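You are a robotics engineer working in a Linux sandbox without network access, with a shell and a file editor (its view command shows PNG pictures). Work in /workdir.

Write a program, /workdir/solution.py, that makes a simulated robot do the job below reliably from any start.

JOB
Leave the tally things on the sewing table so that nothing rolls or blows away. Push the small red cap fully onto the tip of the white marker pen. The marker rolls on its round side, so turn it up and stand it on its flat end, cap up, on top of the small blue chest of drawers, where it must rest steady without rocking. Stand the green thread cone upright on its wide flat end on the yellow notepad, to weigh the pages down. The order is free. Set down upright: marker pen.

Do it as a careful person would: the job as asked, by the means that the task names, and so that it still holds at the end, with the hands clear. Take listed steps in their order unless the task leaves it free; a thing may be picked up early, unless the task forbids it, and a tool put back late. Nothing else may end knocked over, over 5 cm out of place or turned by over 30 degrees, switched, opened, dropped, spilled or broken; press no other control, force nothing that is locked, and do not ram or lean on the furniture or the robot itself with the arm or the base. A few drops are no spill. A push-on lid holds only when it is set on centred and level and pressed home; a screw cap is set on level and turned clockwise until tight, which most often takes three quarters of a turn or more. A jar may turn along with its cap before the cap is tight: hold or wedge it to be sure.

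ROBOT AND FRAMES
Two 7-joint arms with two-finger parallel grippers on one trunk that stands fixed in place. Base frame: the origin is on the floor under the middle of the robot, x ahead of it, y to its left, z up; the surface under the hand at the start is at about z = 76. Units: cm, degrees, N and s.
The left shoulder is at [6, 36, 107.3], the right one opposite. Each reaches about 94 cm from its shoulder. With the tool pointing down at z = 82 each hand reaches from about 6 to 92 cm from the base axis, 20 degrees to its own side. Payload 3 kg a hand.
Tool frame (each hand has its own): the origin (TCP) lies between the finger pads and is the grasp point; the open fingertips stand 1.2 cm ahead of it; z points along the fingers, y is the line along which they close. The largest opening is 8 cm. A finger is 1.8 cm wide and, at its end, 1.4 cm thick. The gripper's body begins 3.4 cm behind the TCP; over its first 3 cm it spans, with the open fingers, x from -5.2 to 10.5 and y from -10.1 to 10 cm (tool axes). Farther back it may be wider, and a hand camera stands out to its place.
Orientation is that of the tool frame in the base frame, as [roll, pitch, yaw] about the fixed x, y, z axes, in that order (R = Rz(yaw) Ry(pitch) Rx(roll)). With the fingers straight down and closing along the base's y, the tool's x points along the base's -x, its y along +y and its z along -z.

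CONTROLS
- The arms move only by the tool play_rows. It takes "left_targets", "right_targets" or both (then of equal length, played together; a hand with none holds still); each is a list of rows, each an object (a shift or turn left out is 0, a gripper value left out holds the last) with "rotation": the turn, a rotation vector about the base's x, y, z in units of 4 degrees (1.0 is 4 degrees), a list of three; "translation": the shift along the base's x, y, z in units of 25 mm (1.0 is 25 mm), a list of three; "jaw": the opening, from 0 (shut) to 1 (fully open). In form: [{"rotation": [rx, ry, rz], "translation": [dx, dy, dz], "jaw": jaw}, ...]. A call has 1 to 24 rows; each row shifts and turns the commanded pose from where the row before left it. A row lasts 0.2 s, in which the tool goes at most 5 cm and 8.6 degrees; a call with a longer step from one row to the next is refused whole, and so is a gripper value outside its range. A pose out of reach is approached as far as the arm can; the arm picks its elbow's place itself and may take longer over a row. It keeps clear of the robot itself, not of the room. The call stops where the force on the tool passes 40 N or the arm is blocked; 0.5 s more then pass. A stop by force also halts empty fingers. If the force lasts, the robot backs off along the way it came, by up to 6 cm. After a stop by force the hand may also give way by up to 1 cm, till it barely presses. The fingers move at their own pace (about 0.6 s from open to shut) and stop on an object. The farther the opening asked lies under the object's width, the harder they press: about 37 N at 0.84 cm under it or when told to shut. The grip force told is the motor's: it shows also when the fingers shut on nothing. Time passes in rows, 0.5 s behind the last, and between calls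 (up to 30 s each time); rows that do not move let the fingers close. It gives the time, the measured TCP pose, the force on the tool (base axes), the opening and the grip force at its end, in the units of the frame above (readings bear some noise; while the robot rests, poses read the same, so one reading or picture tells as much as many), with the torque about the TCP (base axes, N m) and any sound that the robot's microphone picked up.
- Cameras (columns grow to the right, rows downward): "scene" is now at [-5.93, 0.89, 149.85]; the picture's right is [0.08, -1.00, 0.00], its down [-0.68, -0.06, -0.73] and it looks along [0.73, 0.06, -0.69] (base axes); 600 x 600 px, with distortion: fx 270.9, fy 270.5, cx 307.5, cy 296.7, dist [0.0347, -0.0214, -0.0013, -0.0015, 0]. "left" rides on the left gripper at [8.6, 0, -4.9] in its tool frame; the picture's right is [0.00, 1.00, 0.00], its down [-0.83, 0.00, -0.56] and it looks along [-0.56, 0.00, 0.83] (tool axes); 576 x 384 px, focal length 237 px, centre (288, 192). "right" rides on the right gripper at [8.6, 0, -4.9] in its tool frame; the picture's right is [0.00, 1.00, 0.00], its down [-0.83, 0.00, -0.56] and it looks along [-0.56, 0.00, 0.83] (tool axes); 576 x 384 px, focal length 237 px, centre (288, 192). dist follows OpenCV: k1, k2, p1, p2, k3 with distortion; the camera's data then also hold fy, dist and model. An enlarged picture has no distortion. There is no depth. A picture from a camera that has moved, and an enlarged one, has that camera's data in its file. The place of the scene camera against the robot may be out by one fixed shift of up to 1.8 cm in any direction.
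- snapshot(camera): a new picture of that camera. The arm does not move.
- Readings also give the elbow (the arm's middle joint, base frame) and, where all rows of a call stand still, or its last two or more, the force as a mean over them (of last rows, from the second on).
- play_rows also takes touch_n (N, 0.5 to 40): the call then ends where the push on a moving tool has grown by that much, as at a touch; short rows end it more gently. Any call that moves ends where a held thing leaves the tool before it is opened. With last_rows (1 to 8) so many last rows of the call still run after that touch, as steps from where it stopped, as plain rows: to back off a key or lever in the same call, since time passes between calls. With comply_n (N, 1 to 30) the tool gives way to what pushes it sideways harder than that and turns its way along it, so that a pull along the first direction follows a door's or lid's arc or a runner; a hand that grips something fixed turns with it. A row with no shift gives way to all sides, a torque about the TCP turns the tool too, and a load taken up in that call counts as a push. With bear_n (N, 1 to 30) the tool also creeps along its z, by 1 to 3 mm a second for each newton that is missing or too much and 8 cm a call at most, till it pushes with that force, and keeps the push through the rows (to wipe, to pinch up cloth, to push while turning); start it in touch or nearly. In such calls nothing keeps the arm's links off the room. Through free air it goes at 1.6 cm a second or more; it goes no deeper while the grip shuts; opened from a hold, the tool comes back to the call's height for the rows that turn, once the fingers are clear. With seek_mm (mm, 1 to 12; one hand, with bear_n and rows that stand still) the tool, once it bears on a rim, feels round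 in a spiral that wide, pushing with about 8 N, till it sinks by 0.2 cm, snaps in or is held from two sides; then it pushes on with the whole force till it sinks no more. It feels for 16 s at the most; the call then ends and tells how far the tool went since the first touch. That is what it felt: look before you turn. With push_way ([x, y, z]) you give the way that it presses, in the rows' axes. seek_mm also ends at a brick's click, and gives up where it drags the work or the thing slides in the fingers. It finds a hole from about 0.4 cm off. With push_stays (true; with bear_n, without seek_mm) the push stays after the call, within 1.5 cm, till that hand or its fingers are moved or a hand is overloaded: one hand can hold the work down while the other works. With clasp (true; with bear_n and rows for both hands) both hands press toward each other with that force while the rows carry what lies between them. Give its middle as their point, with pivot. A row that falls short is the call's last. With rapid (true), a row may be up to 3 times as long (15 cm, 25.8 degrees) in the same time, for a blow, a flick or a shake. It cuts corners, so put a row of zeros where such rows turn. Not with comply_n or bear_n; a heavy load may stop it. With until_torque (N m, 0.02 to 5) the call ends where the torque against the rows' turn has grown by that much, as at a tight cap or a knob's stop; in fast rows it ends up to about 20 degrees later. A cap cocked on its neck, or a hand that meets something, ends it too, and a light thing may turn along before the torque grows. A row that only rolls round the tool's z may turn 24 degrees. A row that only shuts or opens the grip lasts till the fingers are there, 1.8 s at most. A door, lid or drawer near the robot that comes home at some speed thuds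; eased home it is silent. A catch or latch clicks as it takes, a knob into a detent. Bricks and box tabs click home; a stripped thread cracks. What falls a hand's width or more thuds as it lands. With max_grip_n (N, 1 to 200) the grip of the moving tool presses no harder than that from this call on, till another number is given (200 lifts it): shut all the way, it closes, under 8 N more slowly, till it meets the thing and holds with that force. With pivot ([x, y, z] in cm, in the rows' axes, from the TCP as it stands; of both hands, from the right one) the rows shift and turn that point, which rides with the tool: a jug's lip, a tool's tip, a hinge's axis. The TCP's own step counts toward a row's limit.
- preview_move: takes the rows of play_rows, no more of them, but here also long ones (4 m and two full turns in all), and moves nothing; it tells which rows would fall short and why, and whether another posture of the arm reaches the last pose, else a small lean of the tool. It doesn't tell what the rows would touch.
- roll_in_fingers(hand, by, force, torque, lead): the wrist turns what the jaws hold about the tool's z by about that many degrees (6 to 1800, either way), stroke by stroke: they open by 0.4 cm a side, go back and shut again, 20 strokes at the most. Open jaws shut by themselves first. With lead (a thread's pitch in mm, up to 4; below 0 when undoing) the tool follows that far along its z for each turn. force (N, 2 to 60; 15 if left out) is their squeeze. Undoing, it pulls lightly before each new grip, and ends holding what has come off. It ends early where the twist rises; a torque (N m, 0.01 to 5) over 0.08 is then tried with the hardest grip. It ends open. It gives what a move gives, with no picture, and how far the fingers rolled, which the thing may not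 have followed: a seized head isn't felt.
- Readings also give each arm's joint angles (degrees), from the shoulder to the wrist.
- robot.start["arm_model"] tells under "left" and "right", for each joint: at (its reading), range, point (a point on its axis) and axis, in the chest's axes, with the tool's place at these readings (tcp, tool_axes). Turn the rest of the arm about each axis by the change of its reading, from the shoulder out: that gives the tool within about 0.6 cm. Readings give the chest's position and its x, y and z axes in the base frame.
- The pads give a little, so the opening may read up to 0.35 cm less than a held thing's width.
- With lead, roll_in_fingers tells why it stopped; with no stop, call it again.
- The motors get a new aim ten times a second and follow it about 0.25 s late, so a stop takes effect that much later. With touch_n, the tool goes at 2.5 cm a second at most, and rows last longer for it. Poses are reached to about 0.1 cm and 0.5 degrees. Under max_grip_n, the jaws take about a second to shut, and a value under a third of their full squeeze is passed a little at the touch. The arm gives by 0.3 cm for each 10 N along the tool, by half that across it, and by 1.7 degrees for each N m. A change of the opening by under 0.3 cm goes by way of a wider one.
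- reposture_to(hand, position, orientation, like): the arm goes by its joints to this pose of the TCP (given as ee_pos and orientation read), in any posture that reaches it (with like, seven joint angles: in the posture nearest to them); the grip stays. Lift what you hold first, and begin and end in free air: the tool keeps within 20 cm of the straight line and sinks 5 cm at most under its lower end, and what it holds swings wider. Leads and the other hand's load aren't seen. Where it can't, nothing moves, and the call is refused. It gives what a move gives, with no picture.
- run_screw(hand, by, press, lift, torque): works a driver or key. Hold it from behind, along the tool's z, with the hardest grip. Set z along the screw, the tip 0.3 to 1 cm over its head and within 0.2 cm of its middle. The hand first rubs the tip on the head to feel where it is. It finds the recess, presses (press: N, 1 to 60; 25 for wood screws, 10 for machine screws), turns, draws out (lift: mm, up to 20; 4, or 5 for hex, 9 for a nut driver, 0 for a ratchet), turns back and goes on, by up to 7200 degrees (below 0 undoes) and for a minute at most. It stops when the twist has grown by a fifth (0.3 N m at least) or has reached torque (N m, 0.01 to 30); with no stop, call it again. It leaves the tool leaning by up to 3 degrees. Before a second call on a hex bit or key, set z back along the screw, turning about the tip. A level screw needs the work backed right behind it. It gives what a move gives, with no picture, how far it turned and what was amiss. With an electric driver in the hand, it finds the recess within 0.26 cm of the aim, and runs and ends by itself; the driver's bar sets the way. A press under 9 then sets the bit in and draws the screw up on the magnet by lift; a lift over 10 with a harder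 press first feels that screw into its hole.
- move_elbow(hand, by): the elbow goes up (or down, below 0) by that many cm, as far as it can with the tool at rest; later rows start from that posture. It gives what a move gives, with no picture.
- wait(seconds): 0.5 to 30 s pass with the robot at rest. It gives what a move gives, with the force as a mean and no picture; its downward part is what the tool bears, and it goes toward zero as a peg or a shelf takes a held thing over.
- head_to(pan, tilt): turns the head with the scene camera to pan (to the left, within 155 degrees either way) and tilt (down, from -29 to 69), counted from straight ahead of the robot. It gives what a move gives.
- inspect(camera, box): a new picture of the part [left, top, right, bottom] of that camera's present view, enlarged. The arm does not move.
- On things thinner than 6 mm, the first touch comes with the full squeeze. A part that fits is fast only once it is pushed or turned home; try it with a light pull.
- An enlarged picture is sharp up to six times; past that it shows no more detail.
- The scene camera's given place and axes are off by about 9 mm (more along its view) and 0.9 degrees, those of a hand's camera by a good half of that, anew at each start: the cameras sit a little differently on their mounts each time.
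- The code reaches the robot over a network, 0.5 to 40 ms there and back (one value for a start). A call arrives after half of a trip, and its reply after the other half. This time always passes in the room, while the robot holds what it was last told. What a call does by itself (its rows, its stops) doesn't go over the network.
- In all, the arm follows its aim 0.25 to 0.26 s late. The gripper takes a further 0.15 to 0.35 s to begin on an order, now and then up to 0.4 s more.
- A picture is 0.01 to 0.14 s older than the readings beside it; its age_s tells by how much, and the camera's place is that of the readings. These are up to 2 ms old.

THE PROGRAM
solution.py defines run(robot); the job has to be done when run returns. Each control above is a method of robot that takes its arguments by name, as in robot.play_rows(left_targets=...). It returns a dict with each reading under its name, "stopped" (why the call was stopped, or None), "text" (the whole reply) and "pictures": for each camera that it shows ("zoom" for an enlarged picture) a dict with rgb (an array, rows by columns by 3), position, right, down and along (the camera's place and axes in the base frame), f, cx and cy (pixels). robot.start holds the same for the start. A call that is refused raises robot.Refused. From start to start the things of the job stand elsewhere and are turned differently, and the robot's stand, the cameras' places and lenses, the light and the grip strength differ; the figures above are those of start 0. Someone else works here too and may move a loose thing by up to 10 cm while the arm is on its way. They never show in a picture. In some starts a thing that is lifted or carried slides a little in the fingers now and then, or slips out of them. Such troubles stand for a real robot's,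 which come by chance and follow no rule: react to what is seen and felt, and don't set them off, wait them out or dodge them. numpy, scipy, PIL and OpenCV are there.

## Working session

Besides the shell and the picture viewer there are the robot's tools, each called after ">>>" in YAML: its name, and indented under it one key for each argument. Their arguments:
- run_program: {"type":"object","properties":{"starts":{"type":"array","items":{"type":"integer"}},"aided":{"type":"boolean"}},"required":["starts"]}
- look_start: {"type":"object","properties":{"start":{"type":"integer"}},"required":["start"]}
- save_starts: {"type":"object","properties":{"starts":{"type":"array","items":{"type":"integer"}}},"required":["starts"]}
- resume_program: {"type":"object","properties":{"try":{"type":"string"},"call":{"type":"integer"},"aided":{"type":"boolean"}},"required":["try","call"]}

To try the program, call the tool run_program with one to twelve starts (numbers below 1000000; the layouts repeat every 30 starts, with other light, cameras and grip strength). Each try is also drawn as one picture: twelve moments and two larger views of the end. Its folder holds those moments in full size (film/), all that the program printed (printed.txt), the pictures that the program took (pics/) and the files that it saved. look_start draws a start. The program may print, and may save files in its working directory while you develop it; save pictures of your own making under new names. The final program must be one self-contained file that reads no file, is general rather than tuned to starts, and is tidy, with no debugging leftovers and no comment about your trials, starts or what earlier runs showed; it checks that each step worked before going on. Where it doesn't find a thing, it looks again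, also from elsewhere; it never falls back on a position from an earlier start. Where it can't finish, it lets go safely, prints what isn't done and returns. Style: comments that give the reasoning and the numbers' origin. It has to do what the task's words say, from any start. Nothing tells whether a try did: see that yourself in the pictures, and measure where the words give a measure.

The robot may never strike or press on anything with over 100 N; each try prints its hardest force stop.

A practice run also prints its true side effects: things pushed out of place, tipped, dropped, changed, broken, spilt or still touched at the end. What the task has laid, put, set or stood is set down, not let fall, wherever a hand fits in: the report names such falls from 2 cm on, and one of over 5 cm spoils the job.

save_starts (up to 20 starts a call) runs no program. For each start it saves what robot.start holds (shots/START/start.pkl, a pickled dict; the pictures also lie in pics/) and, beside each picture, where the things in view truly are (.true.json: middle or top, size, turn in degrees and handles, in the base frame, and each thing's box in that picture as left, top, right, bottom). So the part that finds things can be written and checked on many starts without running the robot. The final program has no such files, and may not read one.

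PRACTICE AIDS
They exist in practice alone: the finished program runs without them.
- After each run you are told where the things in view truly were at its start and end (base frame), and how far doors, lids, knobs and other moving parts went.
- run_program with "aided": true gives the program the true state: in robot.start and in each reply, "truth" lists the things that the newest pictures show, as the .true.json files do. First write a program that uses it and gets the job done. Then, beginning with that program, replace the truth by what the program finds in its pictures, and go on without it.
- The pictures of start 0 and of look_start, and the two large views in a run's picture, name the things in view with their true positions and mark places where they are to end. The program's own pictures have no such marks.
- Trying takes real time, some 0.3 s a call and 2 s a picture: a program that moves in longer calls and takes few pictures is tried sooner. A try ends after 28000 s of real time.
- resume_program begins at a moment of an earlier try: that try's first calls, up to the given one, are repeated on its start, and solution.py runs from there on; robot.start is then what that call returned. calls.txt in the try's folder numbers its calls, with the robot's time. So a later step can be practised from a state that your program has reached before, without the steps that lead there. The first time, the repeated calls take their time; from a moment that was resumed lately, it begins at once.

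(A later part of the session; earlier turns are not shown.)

```bash
cd /workdir; diff solution.py solution_run060.py && echo same; wc -l solution.py src/*.py; grep -n "def " solution.py | head -120
```

```text
same
  1733 solution.py
   201 src/a_head.py
   422 src/b_see.py
   368 src/c_move.py
   742 src/d_job.py
    38 src/x_corner.py
    17 src/x_drop.py
    14 src/x_edge.py
     8 src/x_hand.py
    27 src/x_lay.py
    34 src/x_lay2.py
    12 src/x_miss.py
    62 src/x_sweep.py
    17 src/x_wedge.py
    78 src/z_dev.py
  3773 total
46:    def __init__(self, shape):
57:def pose(at=(0, 0, 0), axes="Z", *angles):
70:def moved(matrix, points):
74:def local(matrix, points):
78:def heading_of(vector):
82:def wrapped(angle, period=360):
87:def lathe(*profile):
93:def block(xs, ys, zs):
97:def surroundings(points, matrix, margin):
109:    def distance(self, points):
116:    def corners(self):
122:def post(x, y, low, high, radius):
126:def crate(xs, ys, zs):
147:    def middle(self):
152:    def parts(self, matrix):
156:    def pale_faces(self, matrix, eye):
213:def finger_points(points, opening):
218:def calibrate_mount(picture, opening):
223:    def pixels(seen):
236:    def contrast(seen):
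251:def white_gains(picture):
262:    def __init__(self, picture, camera, gains, hand=(), load=None):
275:    def project(self, points):
279:    def depth(self, point):
282:    def hit(self, pixels, height):
288:    def paint(self, parts):
296:    def mask(self, colour):
317:    def outside(self, parts, pixels):
332:def outline(mask, cover):
344:def fit(view, shape, points, pose_of, first, spread, slack=0.5):
351:    def distances(x):
373:def misfit(view, shape, matrix, cover, spill_counts=True):
400:def wrong_end(view, matrix):
411:def best(results):
416:def find_table(views):
434:    def vote(offsets, chosen, low, high):
452:def stands(matrix):
459:    def __init__(self, table):
464:    def forget(self, shape):
467:    def remove(self, shape):
472:    def from_edge(self, points):
477:    def on_table(self, point):
481:    def over(self, base, point, margin=0.0):
486:    def bases(self, point):
490:    def floor(self, point):
494:    def obstacles(self, skip=()):
498:    def room(self, points, skip):
503:    def lookalikes(self, shape):
509:    def cover(self, view, shape, point):
525:    def agreement(self, view, shape):
533:    def patches(self, view, shape):
552:    def match(self, view, shape, point, floor):
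580:            def pose_of(x):
595:    def match_held(self, view, shape, tool, hold):
606:        def result(slide, turn, spread, slack):
607:            def pose_of(x):
626:def tool_pose(stance):
634:def tool_turns(stances):
639:def stance_of(matrix, near):
644:def shifted(stances, shift):
648:def drawn_back(stances, distance):
652:def upright(hold, foot, heading):
659:def subdivide(paths, cm, degrees):
687:def finger_balls(opening):
695:    def __init__(self, model, chest, plate_side):
700:    def forward(self, joints):
712:    def rates(tcp, points, axes):
716:    def forearm(self, points, axes):
721:    def follow(self, joints, steps):
740:    def swivel(self, joints):
756:    def __init__(self, robot):
759:    def call(self, name, **arguments):
774:    def __init__(self, name, link):
786:    def reading(self, key):
790:    def pose(self):
794:    def stance(self):
798:    def opening(self):
802:    def barely_holds(self):
808:    def view_of(self, picture):
814:    def snapshot(self):
817:    def close_up(self, points):
831:    def balls(self):
837:    def room(self, centres, radii, obstacles, floor):
849:    def cost(self, paths, joints, opening, obstacles, load=None, floor=None, ends_only=False):
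887:    def route(self, goal, opening):
917:    def send(self, rows, **options):
920:    def play(self, stances, opening=None, cm=3.0, degrees=7.0, give=0.15, **options):
952:    def go(self, stances, opening=None, **options):
958:    def travel(self, goals, opening=None, **options):
970:    def raise_elbow(self):
979:    def press(self, force):
987:    def grip(self, opening):
1013:    def fits(self, opening):
1026:def settled(hold):
1035:def framing(shape, matrix, margin):
1041:    def __init__(self, robot):
1050:    def scene_view(self, picture=None):
1056:    def survey(self):
1074:    def look(self, arm, view=None):
1080:        def explains(shape, point):
1084:        def close_up(point):
1110:    def focus(self, arm, shape, picture=None):
1125:    def nearest_arms(self, point):
1128:    def peer(self, point, side=0):
1145:    def likely_points(self, shape):
1155:    def need(self, shape):
1170:    def check_hold(self, arm, picture=None):
1186:    def sidestep(self, shape, matrix, stances):
1207:    def grips(self, shape, matrix, to_stand):
1257:    def reach(self, arm, origins, joints, stances, shape, opening, floor, hook=False):
1271:    def places(self, arm, origin, joints, shape, hold, spots):
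1283:    def plan(self, arm, shape, opening, stages):
1311:    def spots_on(self, base):
1317:    def free_spots(self, shape, near, at_least=0.0):
1339:    def neck_top(self):
1344:    def approach(self, shape, opening, stages):
1379:    def confirm(self, arm, shape):
1389:    def take(self, shape, stages=None):
1416:    def lift(self, arm):
1432:    def bring(self, arm, spots, height):
```

```bash
cd /workdir; cat src/d_job.py | sed -n 1,420p
```

```text
# ----------------------------------------------------------------------------------- the job

GOOD_FIT = 0.33             # misfit; a right match leaves under 0.2, a wrong one mostly over 0.5
HOVER = 7.0                 # this far back from a grip the thing is in the middle of the picture
CLEAR_Z = 91.0              # with the TCP this high the fingers pass over cone, chest and standing pen
HEADINGS = np.arange(-240, 241, 15)
TILTS = (-45, -35, -25, -12, 0, 15, 30, 45, 60, 75)
LYING_TILTS = {-35: 8, -25: 0, -18: 0, -12: 0, -5: 0, 5: 8, 15: 12}     # with what speaks against each
HOOK_LEAN = 22.0            # leaning so, the cap's low rim passes the neck's top before its high rim lands


@dataclass(frozen=True)
class Grip:
    """How a kind of thing is taken."""
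    standing: dict          # heights on its axis to choose from when it stands, each with what speaks against it
    lying: dict             # the same when it lies
    width: float
    opening: float          # with which the fingers come to it
    askew: int              # the most by which this opening lets them come askew to it when it lies
    lift: float = 2.5       # how high over a surface it is carried

    def fits(self, opening):
        return 0.7 < opening / self.width < 1.4


# Standing things are taken high, so that their tops stay off the gripper's body. A lying one is
# taken near its middle, yet far enough from its foot for the hand to clear the table once it is level.
# The cone can slide 3.2 cm and still be held; it should then not yet catch on the pad.
GRIPS = {CONE: Grip({9.2: 0}, {7.0: 0, 8.5: 5}, 5.2, 8.0, 12, 4.2),
         PEN: Grip({7.0: 0}, {5.8: 0, 4.6: 2, 7.0: 12, 8.0: 20}, 1.7, 4.5, 36),
         CAP: Grip({2.5: 0, 3.3: 5}, {2.5: 0, 3.2: 3}, 1.8, 4.5, 36),
         CAPPED: Grip({11.25: 0}, {6.5: 0, 5.0: 3, 8.0: 3, 11.25: 10}, 1.7, 4.5, 36)}


def settled(hold):
    """The pose of a thing in the tool once the flat pads have pushed it straight and to their middle."""
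    axis = hold[:3, 2]
    on_axis = moved(hold, UP * (-hold[:3, 3] @ axis))
    turn = np.eye(4)
    turn[:3, :3] = Rotation.align_vectors([axis * (1, 0, 1)], [axis])[0].as_matrix()
    return pose(on_axis * (1, 0, 1)) @ turn @ pose(-on_axis) @ hold


def framing(shape, matrix, margin):
    """Points that a picture of a thing's coloured parts has to take in."""
    return surroundings(np.vstack(shape.coloured), matrix, margin)


class Job:
    def __init__(self, robot):
        self.link = Link(robot)
        self.arms = [Arm(name, self.link) for name in HANDS]
        self.scene = None
        self.loose = [CHEST, CONE, PAD, CAP, PEN]       # large things first: they hide the small ones
        self.tried = []                                 # the stances of all grips so far

    # Finding things

    def scene_view(self, picture=None):
        picture = picture or self.link.call("snapshot", camera="scene")["pictures"]["scene"]
        camera = np.eye(4)
        camera[:3] = np.c_[picture["right"], picture["down"], picture["along"], picture["position"]]
        return View(picture, camera, white_gains(picture))

    def survey(self):
        pictures = self.link.robot.start["pictures"]
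        hand_views = [arm.view_of(pictures[arm.name]) for arm in self.arms]
        views = hand_views + [self.scene_view(pictures["scene"])]
        table = find_table(views)
        for pan in (0, 45, -45, 90, -90):
            if table is None:
                self.link.call("head_to", pan=pan, tilt=45)
                views.append(self.scene_view())
                table = find_table(views)
        if table is None:
            raise Trouble("the table was not found")
        self.scene = Scene(table)
        for arm, other in zip(self.arms, self.arms[::-1]):
            arm.scene, arm.other = self.scene, other
        for arm, view in zip(self.arms, hand_views):
            self.look(arm, view)

    def look(self, arm, view=None):
        """Bring what is known of the loose things up to date with what a hand's camera shows."""
        scene, things = self.scene, self.scene.things
        view = view or arm.view_of(arm.snapshot())
        close_ups = {}

        def explains(shape, point):
            gap = view.project(moved(things[shape], shape.middle)) - view.project(point)
            return np.linalg.norm(gap) * view.depth(point) / view.f < 1.5

        def close_up(point):
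            pixel = tuple(view.project(point).round())
            if pixel not in close_ups:
                close_ups[pixel] = arm.view_of(arm.close_up(point + block(*[(-2.8, 2.8)] * 3)))
            return close_ups[pixel]

        for shape in self.loose:
            if shape is arm.load:
                continue
            known, lacking = scene.agreement(view, shape)
            unseen = shape in things and known == np.inf
            patches = scene.patches(view, shape)
            if shape.colour != "red":
                results = [scene.match(view, shape, *patch) for patch in patches]
            elif unseen or lacking < 0.5 or shape in things and any(explains(shape, point) for point, _ in patches):
                continue
            else:   # a few pixels wide in the whole picture, so each patch that may be it is enlarged
                results = [scene.match(close_up(point), shape, point, floor) for point, floor in patches
                           if not any(other.colour == "red" and explains(other, point) for other in things)]
            error, matrix = best(results)
            # What is known gives way only to a clearly better match.
            if error < (0.08 if unseen else min(0.6 * known, GOOD_FIT)):
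                things[shape] = matrix
            elif 0.55 < lacking < np.inf and view.depth(things[shape][:3, 3]) < 40:
                scene.forget(shape)     # it is gone; farther off, a pole could have hidden it

    def focus(self, arm, shape, picture=None):
        """Measure a thing from close by, where it is thought to be; forget it if it is not there."""
        matrix = self.scene.things.get(shape)
        if matrix is None:
            return False
        view = arm.view_of(picture or arm.close_up(framing(shape, matrix, 1.0)))
        point = moved(matrix, shape.middle)
        error, matrix = self.scene.match(view, shape, point, self.scene.floor(point))
        # The glossy table mirrors things and widens their outlines, so a match in the expected place may be poorer.
        if error < GOOD_FIT or error < 1.7 * GOOD_FIT and np.linalg.norm(moved(matrix, shape.middle) - point) < 0.4:
            self.scene.things[shape] = matrix
            return True
        self.scene.forget(shape)
        return False

    def nearest_arms(self, point):
        return sorted(self.arms, key=lambda arm: np.linalg.norm(arm.chain.points[0] - point))

    def peer(self, point, side=0):
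        """Look at a point from above, from a height at which the hand clears all loose things."""
        facing = heading_of(self.scene.table[:3, 0]) + side
        stances = np.array([(0, 0, 0, facing + turn, 0, tilt)
                            for tilt in (15, 0, 30, -15) for turn in (0, -25, 25, -50, 50)], float)
        for stance in stances:
            camera = tool_pose(stance) @ CAMERA_MOUNT
            sight = camera[:3, :3] @ (0, -0.1, 1)       # a little above the picture's middle, off the fingers
            stance[:3] = point + sight * (TABLE_Z + 27 + camera[2, 3] - point[2]) / sight[2] - camera[:3, 3]
        for arm in self.nearest_arms(point):
            costs = arm.cost(np.stack([np.tile(arm.aim, (len(stances), 1)), stances], 1), arm.reading("joint angles"),
                             8, self.scene.obstacles(), ends_only=True)[0] + np.arange(len(stances)) / 5
            if np.isfinite(costs).any():
                arm.travel(stances[np.argsort(costs)[:min(np.isfinite(costs).sum(), 4)]], 8.0)
                self.look(arm)
                return

    def likely_points(self, shape):
        """Where to look for a thing: where it last was, where the head sees its colour, then all over."""
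        if shape in self.scene.last_seen:
            yield self.scene.last_seen[shape][:3, 3], 0
        for point, _ in self.scene.patches(self.scene_view(), shape):
            yield point, 0
        for side in (0, -70, 70):
            for x, y in ((14, 22), (14, -24), (32, 22), (34, -24), (14, 4), (48, -20)):
                yield moved(self.scene.table, (x, y, 0)), side

    def need(self, shape):
        """The pose of a thing, after a search if it is not known."""
        if shape not in self.scene.things and any(arm.load for arm in self.arms):
            raise Trouble(f"the {shape.name} is out of sight, and a search needs empty hands")
        for point, side in self.likely_points(shape) if shape not in self.scene.things else ():
            try:
                self.peer(point, side)
            except Trouble as trouble:
                print(f"While looking for the {shape.name}: {trouble}.")
            if shape in self.scene.things:
                break
        if shape not in self.scene.things:
            raise Missing(f"the {shape.name} is nowhere to be seen on the table")
        return self.scene.things[shape]

    def check_hold(self, arm, picture=None):
        """Make sure that the load is still held, and measure how it now sits in the fingers."""
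        shape = arm.load
        if not GRIPS[shape].fits(arm.opening):
            raise Trouble(f"the {shape.name} is no longer in the fingers")
        for margin in (1.2, 5.0):
            view = arm.view_of(picture or arm.close_up(framing(shape, arm.pose @ arm.hold, margin)))
            error, hold = self.scene.match_held(view, shape, arm.pose, arm.hold)
            if error < GOOD_FIT:
                arm.hold = hold
                return
            picture = None
        raise Trouble(f"the {shape.name} does not show in the fingers as it should")

    # Choosing grips and places

    def sidestep(self, shape, matrix, stances):
        """Shift grips of the wide open fingers off a lying thing's middle, where that gives the hand room.

        So it is got out of a corner: as the fingers shut, they sweep in what lies between them.
        """
        offsets = block((0, -0.6, 0.6, -1.2, 1.2), (0, -1.3, 1.3, -2.6, 2.6), (0,))
        level = np.swapaxes(tool_turns(stances * (1, 1, 1, 1, 0, 0)), 1, 2)
        options = shifted(stances[:, None], offsets @ level)
        places, turns = options[..., None, :3], tool_turns(stances)[:, None]
        balls = np.vstack([HAND_BALLS, finger_balls(8.0)])
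        room = self.scene.room(balls[:, :3] @ np.swapaxes(turns, 2, 3) + places,
                               skip=(shape, *self.scene.bases(matrix[:3, 3]))) - balls[:, 3]
        costs = 30 * np.exp(-room.min(2) / 1.2) + 4 * np.linalg.norm(offsets, axis=1)
        # Its axis has to cross the pads, which are 1.8 cm wide, and the fingers have to come down beside it.
        axis = moved(matrix, np.outer(np.linspace(0.6, shape.height - 0.6, 25), UP))
        ahead, aside, _ = np.moveaxis(np.abs((axis - places) @ turns), -1, 0)
        radius = shape.prisms[0].radius
        caught = (ahead < 0.7).any(2) & ((aside < 3.8 - radius) | (ahead > 1.2 + radius)).all(2)
        costs[~caught & offsets.any(1)] = np.inf
        return options[np.arange(len(options)), costs.argmin(1)]

    def grips(self, shape, matrix, to_stand):
        """Stances from which a thing can be gripped, what speaks against each, and where on it they grip."""
        grip = GRIPS[shape]
        facing = heading_of(matrix[:3, 2])
        if stands(matrix):
            choices = [(along, heading, tilt, cost) for along, cost in grip.standing.items()
                       for heading in HEADINGS for tilt in TILTS]
        elif to_stand:
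            # The camera is on the side of its top, so that it still shows when the thing is turned up.
            # Where room is short the pads may close askew: they then turn the thing into line.
            choices = [(along, facing + turn + askew, tilt, cost + abs(askew) / 2 + tilt_cost)
                       for along, cost in grip.lying.items() for tilt, tilt_cost in LYING_TILTS.items()
                       for turn in (-180, 180) for askew in range(-grip.askew, grip.askew + 1, 12)]
        else:
            # Only to move it, any grip of the wide open fingers will do; the cap even fits in lengthwise.
            most = {CONE: 15, CAP: 90}.get(shape, 60)
            askews = {heading: abs(wrapped(heading - facing, 180)) for heading in facing % 15 + HEADINGS}
            choices = [(along, heading, tilt, cost + (askew / 12) ** 2 + abs(tilt) / 8)
                       for at, cost in grip.lying.items() for along in (at, shape.height - at)
                       for tilt in TILTS for heading, askew in askews.items() if askew < most + 1]
        alongs, headings, tilts, costs = np.array(choices, float).T
        points = moved(matrix, np.outer(alongs, UP))
        if shape is CONE and not stands(matrix):    # taken at its axis, it would reach up to the gripper's body
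            points[:, 2] += 0.6
        # The corners of the fingertips, 1.2 cm ahead and 0.9 cm aside, stay 0.2 cm off the surface.
        lowest = 1.2 * np.cos(np.radians(tilts)) + 0.9 * np.abs(np.sin(np.radians(tilts)))
        points[:, 2] = np.maximum(points[:, 2], self.scene.floor(points[0]) + lowest + 0.2)
        stances = np.c_[points, headings, 0 * tilts, tilts]
        if not to_stand and not stands(matrix):
            stances = self.sidestep(shape, matrix, stances)
            costs += 4 * np.linalg.norm(stances[:, :3] - points, axis=1)
        points, turns = stances[:, :3], tool_turns(stances)
        balls = local(matrix, HAND_BALLS[:, :3] @ np.swapaxes(turns, 1, 2) + points[:, None])
        gaps = np.min([prism.distance(balls) - HAND_BALLS[:, 3] for prism in shape.prisms], (0, 2))
        costs[gaps < 0.5] = np.inf
        for earlier in self.tried:      # if the thing is still there, a grip like that one did not lead on
            costs += 20 * ((np.linalg.norm(points - earlier[:3], axis=1) < 2)
                           & (np.abs(wrapped(headings - earlier[3])) < 10))
        if not stands(matrix):      # as it is turned into line, its ends should not push anything aside
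            lines = np.cross(turns[..., 1], UP)
            lines *= np.sign(lines @ matrix[:3, 2:3])
            ends = points + lines * np.stack([-alongs, shape.height - alongs])[..., None]
            costs += 20 * np.maximum(RADIUS - self.scene.room(ends, skip=(shape,)).min(0), 0)
        elif shape in (CAP, CAPPED):
            # The clip meets a pad when it points some 35 degrees off the way along them, and its
            # direction is seen to about 15 degrees.
            across = np.abs(turns[..., 1] @ matrix[:3, 0])
            costs += 3 * across + 25 * np.clip((across - 0.35) / 0.27, 0, 1) ** 2
        return stances, costs, alongs

    def reach(self, arm, origins, joints, stances, shape, opening, floor, hook=False):
        """The cost of working at each of some stances, coming from origins, and the joints there."""
        under = [base for base in (CHEST, PAD) if abs(TABLE_Z + base.height - floor) < 0.3]
        obstacles = self.scene.obstacles(skip=[shape, *under, *[PEN] * hook])
        away = drawn_back(stances, 1 if hook else HOVER)
        costs, joints = arm.cost(np.stack([np.broadcast_to(origins, away.shape), away], 1), joints,
                                 opening, obstacles, floor=floor, ends_only=True)
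        free = np.isfinite(costs)
        if free.any():
            more, joints[free] = arm.cost(np.stack([away, stances], 1)[free], joints[free], opening, obstacles,
                                          floor=floor)
            costs[free] += more
        return costs, joints

    def places(self, arm, origin, joints, shape, hold, spots):
        """Stances that stand a held thing on one of spots [(foot, cost)], best first, with cost and joints."""
        stances = np.array([upright(hold, np.zeros(3), heading) for heading in HEADINGS])
        stances = np.vstack([shifted(stances, np.tile(foot, (len(stances), 1))) for foot, _ in spots])
        foot = spots[0][0]
        hook = shape is CAP and PEN in self.scene.things and bool(np.linalg.norm(foot - self.neck_top()) < 3)
        floor = TABLE_Z if hook else foot[2]
        costs, joints = self.reach(arm, origin, joints, stances, shape, GRIPS[shape].opening, floor, hook)
        costs += np.repeat([cost for _, cost in spots], len(HEADINGS))
        order = np.argsort(costs)[:np.isfinite(costs).sum()]
        return stances[order], costs[order], joints[order]

    def plan(self, arm, shape, opening, stages):
        """Grips, best first, with which a thing can be stood at a spot of each stage in turn, and their costs.

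        A stage is (spots, height of the thing's origin over the spot).
        """
        matrix = self.scene.things[shape]
        stances, costs, alongs = self.grips(shape, matrix, to_stand=bool(stages))
        floor = self.scene.floor(moved(matrix, shape.middle))
        more, joints = self.reach(arm, arm.aim, arm.reading("joint angles"), stances, shape, opening, floor)
        costs += more
        totals, good = np.full(len(stances), np.inf), 0
        # Where a thing can be put depends on where and at what tilt it is gripped, not on the heading.
        while good < 10 and np.isfinite(costs).any():
            first = np.argmin(costs)
            origin, posture, onward = stances[first], joints[first], 0
            hold = settled(np.linalg.inv(tool_pose(origin)) @ matrix)
            for index, (spots, rise) in enumerate(stages):
                ends, end_costs, end_joints = self.places(arm, origin, posture, shape, hold @ pose(-UP * rise), spots)
                if not len(ends):
                    onward += 100 if index else np.inf      # after a first stage it can be taken anew
                    break
                origin, posture, onward = ends[0], end_joints[0], onward + end_costs[0]
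            alike = (alongs == alongs[first]) & (stances[:, 5] == stances[first, 5])
            totals[alike], costs[alike] = costs[alike] + onward, np.inf
            good += onward < 100
        order = np.argsort(totals)[:min(np.isfinite(totals).sum(), 6)]
        return stances[order], totals[order]

    def spots_on(self, base):
        """The middle of the chest or pad, and places round it that are still well in from the edges."""
        matrix, (half_x, half_y, _) = self.need(base), base.prisms[0].half
        offsets = [(x * (half_x - 6), y * (half_y - 6)) for x in (0, -1, 1) for y in (0, -1, 1)]
        return [(moved(matrix, (x, y, base.height)), 2.5 * np.hypot(x, y)) for x, y in offsets]

    def free_spots(self, shape, near, at_least=0.0):
        """Places on the table where a thing can stand with room round it: near a point, but that far from it."""
        grid = np.array([(x, y, 0) for x in range(5, 35, 2) for y in range(-35, 36, 2)], float)
        feet = moved(self.scene.table, grid)
        room = self.scene.room(feet + 5 * UP, skip=(shape, PAD))
        # A thing that topples against another can mostly be taken again, one that goes over either edge never.
        edges = np.c_[grid[:, 0], TABLE_HALF_WIDTH - np.abs(grid[:, 1])]
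        costs = 50 * np.exp(-room / 3) + 130 * np.exp(-edges / 4).sum(1)
        # The level hand needs room behind it, which the front of the table has; and a short way is a safe one.
        way = np.linalg.norm((feet - near)[:, :2], axis=1)
        costs += grid[:, 0] / 3 + way / 6 + (way / 8) ** 2
        for other in {CAP, PEN} & set(self.scene.things) - {shape}:     # the hand that takes either is 20 cm wide
            apart = np.linalg.norm((feet - moved(self.scene.things[other], other.middle))[:, :2], axis=1)
            costs += 10 * np.exp((11 - apart) / 2)
        free, spots = (room > shape.prisms[0].radius + 2) & (way >= at_least), []
        for index in np.argsort(costs):
            foot = feet[index]
            distinct = all(np.linalg.norm(foot - other) > 4.5 for other, _ in spots)
            if free[index] and distinct and len(spots) < 10 and not self.scene.over(PAD, foot, -7):
                spots.append((foot, costs[index]))
        return spots

    def neck_top(self):
        return moved(self.need(PEN), UP * NECK_TOP)

    # Taking and setting down

    def approach(self, shape, opening, stages):
        """Bring a hand over a thing and see it from there; returns the arm and the stance of its grip."""
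        watching, doubted = None, False
        for looks in range(6):
            onward = stages() if stages else []
            point = moved(self.need(shape), shape.middle)
            for arm in self.nearest_arms(point):
                grips, costs = self.plan(arm, shape, opening, onward)
                # Over a series of moves the elbow drifts aside, and the joints then reach their limits early.
                if not len(grips) and arm.raise_elbow():
                    grips, costs = self.plan(arm, shape, opening, onward)
                if len(grips):
                    break
            else:
                if watching or doubted:
                    raise Awkward(shape)
                self.scene.forget(shape)    # it may have been seen wrongly from afar
                doubted = True
                continue
            # The hand stays high until it has looked, for things may have been moved meanwhile.
            stations = drawn_back(grips, HOVER)
            stations[:, 2] = np.maximum(stations[:, 2], CLEAR_Z)
            off = stations - arm.aim
            near = (np.linalg.norm(off[:, :3], axis=1) < 3) & (np.abs(off[:, 3:]).max(1) < 8)
            near &= costs <= costs[0] + 8 * looks       # at first only a grip about as good as the best will do
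            if arm is watching and near.any():
                return arm, grips[near.argmax()]
            try:
                arm.travel(stations, opening)
            except Blocked:
                raise Awkward(shape) from None
            self.look(arm)
            watching = arm if self.focus(arm, shape) else None
        raise Trouble(f"the {shape.name} was never where the last look had shown it")

    def confirm(self, arm, shape):
        """Measure a thing afresh; returns by how much its place had to be put right."""
        before = self.scene.things[shape]
        if self.focus(arm, shape):
            after = self.scene.things[shape]
            shift = moved(after, shape.middle) - moved(before, shape.middle)
            if np.linalg.norm(shift) < 0.8 and after[:3, 2] @ before[:3, 2] > 0.99:
                return shift
        raise Trouble(f"the {shape.name} has been moved")

    def take(self, shape, stages=None):
        """Grip a thing in a way that suits the stages that stages() names, or else in any; returns the arm."""
        opening = GRIPS[shape].opening if stages else 8.0
        arm, grip = self.approach(shape, opening, stages)
        self.tried.append(grip)
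        hover = drawn_back(grip, HOVER)
        arm.travel([hover])
        try:
            # The last look is from between the fingers, where it is the most exact; a grip that only moves
            # a thing needs none, and may have its coloured end out of sight by then. A stop takes effect
            # 0.25 s late, so the last bit, where the fingertips come near the table, is crept.
            for short, step in ((0.7, 0.5), (0, 0.1)):
                if stages or short:
                    grip = shifted(grip, self.confirm(arm, shape))
                touched = arm.play([drawn_back(grip, short)], cm=step, touch_n=4)
                if touched and np.linalg.norm((arm.aim - grip)[:3]) > 0.4:
                    raise Trouble(f"the fingers touched something on their way to the {shape.name}")
            arm.grip(0)
            if not (GRIPS[shape].fits(arm.opening) if stages else arm.opening > 1):
                raise Trouble(f"the fingers shut to {arm.opening:.1f} cm, which is not the {shape.name}'s width")
        except Trouble:
            arm.grip(opening)
            arm.play([hover], cm=1.0)
```

```bash
cd /workdir; sed -n 420,742p src/d_job.py
```

```text
            arm.play([hover], cm=1.0)
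            raise
        arm.load, arm.hold = shape, settled(np.linalg.inv(arm.pose) @ self.scene.remove(shape))
        return arm

    def lift(self, arm):
        """Raise the load to the height at which it is carried, and see how it sits."""
        shape = arm.load
        for _ in range(4):
            points = np.vstack(shape.parts(arm.pose @ arm.hold))
            lack = self.scene.floor(points.mean(0)) + GRIPS[shape].lift - points[:, 2].min()
            if lack < 0.7:
                return
            if arm.barely_holds:    # it is all but down, so a fresh grip is safer than to go on
                self.give_up_load(arm)
                self.tried.clear()      # the grip itself was a good one
                raise Trouble(f"the {shape.name} slid to the fingertips")
            with suppress(Slid):
                arm.go([shifted(arm.aim, UP * lack)], cm=1.0)
            self.check_hold(arm)

    def bring(self, arm, spots, height):
        """Carry the load to that height over the best of the spots; returns the spot."""
        # The cone tapers, but all that tells of a slide along cap or barrel is a twitch of the reading.
        give = 0.15 if arm.load is CONE else 0.025
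        for _ in range(6):
            stances = self.places(arm, arm.aim, arm.reading("joint angles"), arm.load, arm.hold, spots)[0][:8]
            if not len(stances):
                break
            try:
                chosen = stances[arm.travel([shifted(stance, UP * height) for stance in stances], give=give)]
                return moved(tool_pose(chosen), arm.hold[:3, 3])
            except Slid:
                self.check_hold(arm)
                self.lift(arm)
        raise Trouble(f"the {arm.name} hand cannot bring the {arm.load.name} to its place")

    def set_down(self, arm, spots):
        """Stand the load upright on one of the spots that spots() names, let go and draw back."""
        shape = arm.load
        for _ in range(5):
            foot = self.bring(arm, spots(), GRIPS[shape].lift)
            self.check_hold(arm)
            self.look(arm)
            if min(np.linalg.norm(foot - other) for other, _ in spots()) > 1.5:     # the place has been moved
                continue
            try:
                arm.go([upright(arm.hold, foot + UP * 2.0, arm.aim[3])], cm=0.7, degrees=3)
                if not arm.play([upright(arm.hold, foot - UP * 1.2, arm.aim[3])], cm=0.15, touch_n=2):
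                    raise Trouble(f"the {shape.name} met no surface where it was to stand")
                return self.let_go(arm, foot)
            except Slid:
                self.check_hold(arm)
                self.lift(arm)
        raise Trouble(f"the {shape.name} did not come to stand on its place")

    def let_go(self, arm, foot):
        """Release a load that stands on the point foot, draw back and see that it stays standing."""
        shape = arm.load
        self.scene.things[shape] = pose(foot)
        arm.load = arm.hold = None
        # Loosened first, the fingers still hem it in while it settles on its foot.
        arm.grip(arm.opening + 0.6)
        arm.grip(GRIPS[shape].opening)
        arm.go([drawn_back(arm.aim, HOVER)], cm=1.0)
        self.look(arm)
        if not self.focus(arm, shape) or not stands(self.scene.things[shape]):
            raise Trouble(f"the {shape.name} does not stand where it was set down")

    def give_up_load(self, arm):
        """Lower whatever is between the fingers until it bears on something, let go and rise."""
        arm.grip(0)     # fingers that have just lost a thing take a moment to meet
        drop = arm.aim[2] - self.scene.floor(arm.aim[:3]) - 1.5
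        if arm.opening > 0.5 and drop > 0 and arm.reading("mean force")[2] < 0.8:      # more, and it bears already
            with suppress(Trouble):
                arm.play([shifted(arm.aim, -UP * drop)], cm=0.15, touch_n=2)
        self.scene.last_seen[arm.load] = pose((*arm.aim[:2], self.scene.floor(arm.aim[:3])))
        arm.load = arm.hold = None
        arm.grip(min(arm.opening + 2.8, 8))
        arm.go([shifted(arm.aim, UP * np.clip(CLEAR_Z - arm.aim[2], 4, 12))], cm=0.5, touch_n=4)
        self.look(arm)

    # Capping

    def line_up(self, arm):
        """Hold the cap over the pen, and measure both in one picture, so that camera errors cancel."""
        for _ in range(4):
            if PEN not in self.scene.things:    # it may have been moved to where cap and fingers hide it
                with suppress(Slid):
                    arm.travel([drawn_back(arm.aim, CAP_HEIGHT)])
                self.look(arm)
            if not stands(self.need(PEN)):
                raise Trouble("the pen is no longer standing")
            # It comes in so high that it would pass over the nib even if it had slid unnoticed.
            top = self.bring(arm, [(self.neck_top(), 0)], 4.3)
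            self.check_hold(arm)
            # A tilted hand looks down along the cap, which then hides the neck: it is held just so far
            # beyond the pen that the lines of sight past its clip clear the neck, 2.5 to 5.5 cm under it.
            x, _, z = (tool_pose(upright(arm.hold, np.zeros(3), 0)) @ arm.mount)[:3, 3]
            hidden_from = min(x - (1.3 + x) * (z + below) / max(z - rim, 0.1)
                              for rim in (0, CAP_HEIGHT) for below in (2.5, 5.5))
            mouth = moved(pose(top, "Z", arm.aim[3]), (max(0.6 - hidden_from, 0), 0, 3.0))
            with suppress(Slid):
                arm.travel([upright(arm.hold, mouth, arm.aim[3])])
            self.look(arm)
            if PEN in self.scene.things:
                picture = arm.close_up(np.vstack([framing(PEN, self.scene.things[PEN], 0.5),
                                                  framing(CAP, arm.pose @ arm.hold, 0.5)]))
                self.check_hold(arm, picture)
                if self.focus(arm, PEN, picture) and np.linalg.norm(self.neck_top() - top) < 1.0:
                    return
        raise Trouble("the cap could not be lined up with the pen")

    def slip_on(self, arm):
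        """Get the cap's mouth 1 cm down over the neck; returns whether it went.

        The bore is only some 0.3 mm wider than the neck. If a straight try lands on the neck, the
        cap is leaned, its low rim is hooked round the neck, and it is straightened as it sinks.
        """
        top, heading = self.neck_top(), arm.aim[3]

        def at(rise, aside=0.0, lean=0.0):
            stance = upright(arm.hold, np.zeros(3), heading) + (0, 0, 0, 0, 0, lean)
            mouth = top + moved(pose((0, 0, 0), "Z", heading), (aside, 0, rise))
            return shifted(stance, mouth - moved(tool_pose(stance), arm.hold[:3, 3]))

        def feel(*stances):
            return arm.play(stances, cm=0.15, degrees=3, touch_n=3)

        def mouth_height():
            return moved(arm.pose, arm.hold[:3, 3])[2] - top[2]

        arm.go([at(3.0), at(1.6)], cm=0.7)
        if not feel(at(-1.0)):
            return True
        if mouth_height() < 0.55:    # higher up it stands on the nib, too far off for the hook
            top[2] += mouth_height()
            ways = np.array([[at(0.55), at(0.5, 0.25 * side, HOOK_LEAN * side)] for side in (1, -1)])
            costs = arm.cost(ways, arm.reading("joint angles"), arm.opening, self.scene.obstacles(skip=(PEN,)))[0]
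            side = (1, -1)[np.argmin(costs)]
            lean = HOOK_LEAN * side
            arm.go([at(0.55)])
            if np.isfinite(costs.min()) and feel(at(0.5, 0.25 * side, lean), at(0.1, 0.25 * side, lean),
                                                 at(0, -0.3 * side, lean), at(-0.25, -0.3 * side), at(-1.0)):
                # The neck may be wedged in the mouth, and the pen would then be lifted along. Under a
                # straight push it comes free with a jerk, which itself stops the hand once more.
                arm.go([at(mouth_height() + 0.1)], degrees=3)
                if feel(at(-1.0)):
                    feel(at(-1.0))
            if mouth_height() < -0.8:
                return True
        arm.go([shifted(arm.aim, UP * 0.6), at(1.6), at(3.0)], cm=0.5, degrees=4)
        return False

    def press_home(self, arm):
        """Push the cap down, with the table bearing the pen; returns whether it was heard to snap home.

        Its height would not tell: a cap that has gone down beside the neck rests just as high, on the barrel.
        """
        # Home is 1.5 cm farther down. If nothing is met on the way there, the pen is not under the cap.
        if arm.play([shifted(arm.aim, -UP * 2.2)], cm=0.15, touch_n=3):
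            if "snap" in self.link.readings["text"] or any("snap" in arm.press(force) for force in (22, 30)):
                return True
        arm.go([shifted(arm.aim, UP * 6)], cm=0.5)
        return False

    def cap_pen(self):
        """Cap the standing pen and carry it by its cap on to the chest."""
        arm = self.take(CAP, lambda: [([(self.neck_top(), 0)], 0), (self.spots_on(CHEST), BARREL_TOP)])
        self.lift(arm)
        for _ in range(3):      # after that a fresh grip has the better chance
            self.line_up(arm)
            if self.slip_on(arm) and self.press_home(arm):
                break
        else:
            raise Trouble("the cap would not go home on the pen")
        foot = self.scene.remove(PEN)[:3, 3]
        self.loose = [CHEST, CONE, PAD, CAPPED]
        arm.load, arm.hold = CAPPED, arm.hold @ pose(-UP * BARREL_TOP)
        if arm.barely_holds:    # it is then taken anew
            self.let_go(arm, foot)
        else:
            self.lift(arm)
            self.set_down(arm, lambda: self.spots_on(CHEST))

    # The two errands

    def stands_on(self, shape, base):
        matrix = self.need(shape)
        self.need(base)
        return (stands(matrix) and self.scene.over(base, matrix[:3, 3], 3.5)
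                and abs(matrix[2, 3] - TABLE_Z - base.height) < 1)

    def transfer(self, shape, spots):
        arm = self.take(shape, lambda: [(spots(), 0)])
        self.lift(arm)
        self.set_down(arm, spots)

    def stand_on_table(self, shape, at_least=0.0):
        near = moved(self.need(shape), shape.middle)
        self.transfer(shape, lambda: self.free_spots(shape, near, at_least))

    def lay_anew(self, shape):
        """Take a lying thing in any grip and lay it in a free place, where it can be turned up."""
        near = moved(self.need(shape), shape.middle)
        arm = self.take(shape)
        arm.go([shifted(arm.aim, UP * 2.5)], cm=1.0)
        goals, costs = [], []
        for (foot, cost), heading in product(self.free_spots(shape, near, at_least=8.0), HEADINGS):
            goal = np.r_[arm.aim[:3], heading, arm.aim[4:]]
            there = tool_pose(goal) @ arm.hold
            goals.append(shifted(goal, (foot - moved(there, UP * shape.height / 2)) * (1, 1, 0)))
            # Its top should point at the robot, but some 35 degrees aside, or the wrist would be straight.
            costs.append(cost + abs(abs(heading_of(-there[:3, 2] @ self.scene.table[:3, :3])) - 35) / 3)
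        goals = np.reshape(goals, (-1, 6))
        costs += self.reach(arm, arm.aim, arm.reading("joint angles"), goals, shape, 8.0, TABLE_Z)[0]
        order = np.argsort(costs)[:min(np.isfinite(costs).sum(), 12)]
        for index in order:     # how well it could be turned up from each of the likeliest places
            self.scene.things[shape] = there = tool_pose(shifted(goals[index], -UP * 2.5)) @ arm.hold
            onward = [(self.free_spots(shape, moved(there, shape.middle)), 0)]
            costs[index] += self.plan(arm, shape, GRIPS[shape].opening, onward)[1].min(initial=200)
            self.scene.remove(shape)
        arm.travel(goals[order[np.argsort(costs[order])]])
        self.give_up_load(arm)

    def make_way(self, shape):
        """What cannot go in one move may go in two or three; and cap and pen may hem each other in."""
        lies = not stands(self.need(shape))
        if lies or shape is not CAP:
            with suppress(Awkward):
                return self.stand_on_table(shape, at_least=8.0)
        if lies:
            with suppress(Awkward):
                return self.lay_anew(shape)
        if shape in (CAP, PEN):
            self.stand_on_table(PEN if shape is CAP else CAP, at_least=8.0)

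    def cone_step(self):
        """Do the next thing for the cone; returns True if nothing was left to do."""
        if self.stands_on(CONE, PAD):
            return True
        self.transfer(CONE, lambda: self.spots_on(PAD))
        return False

    def marker_step(self):
        """Do the next thing for the marker; returns True if nothing was left to do."""
        if CAPPED in self.loose:
            if self.stands_on(CAPPED, CHEST):
                return True
            self.transfer(CAPPED, lambda: self.spots_on(CHEST))
        else:
            self.need(CAP)
            self.need(CHEST)
            if stands(self.need(PEN)):
                self.cap_pen()
            else:
                self.stand_on_table(PEN)
        return False

    def recover(self):
        """After trouble: stand what is still held on the table, or else let it go gently."""
        for arm in self.arms:
            shape = arm.load
            if shape:
                with suppress(Trouble):
                    self.check_hold(arm)
                    self.set_down(arm, lambda: self.free_spots(shape, arm.aim[:3]))
            if arm.load:
                with suppress(Trouble):
                    self.give_up_load(arm)

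    def park(self, arm):
        """Take a hand back to a little over where it began, if there is a free way."""
        if np.linalg.norm((arm.aim - arm.home)[:2]) > 1:
            with suppress(Trouble):
                arm.travel([shifted(arm.home, UP * rise) for rise in (3, 8, 14)], 8.0)
                self.look(arm)

    def attempt(self, step):
        """Repeat an errand's step until nothing is left to do; returns whether that was reached."""
        setbacks, awkward = Counter(), None
        for _ in range(16):
            try:
                if awkward:
                    self.make_way(awkward)
                elif step():
                    return True
                awkward = None
            except Trouble as trouble:
                print(f"Setback: {trouble}.")
                self.recover()
                setbacks[str(trouble)] += 1
                if isinstance(trouble, Missing) or setbacks[str(trouble)] > 3:
                    break
                awkward = trouble.shape if isinstance(trouble, Awkward) and not awkward else None
        return False

    def run(self):
        """Do the job; returns what is not done."""
        self.survey()
        errands = [(self.cone_step, "the cone does not stand on the notepad"),
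                   (self.marker_step, "the marker does not stand capped on the chest")]
        # The standing marker is easily upset, so it comes last. But where the cone is far from both
        # hands, one arm must reach round the thread stand for it, and is badly posed for fine work after.
        with suppress(Missing):
            if all(np.linalg.norm((self.need(CONE)[:3, 3] - arm.home[:3])[:2]) > 40 for arm in self.arms):
                errands.reverse()
        for _ in range(2):      # the second round sees to what was undone in the meantime
            undone = []
            for step, text in errands:
                if not self.attempt(step):
                    undone.append(text)
                for arm in self.arms:
                    self.park(arm)
        return undone


def run(robot):
    try:
        undone = Job(robot).run()
    except Trouble as trouble:
        undone = [str(trouble), "neither the cone nor the marker has been put away"]
    print("Not done: " + "; ".join(undone) + "." if undone else "Done.")
```

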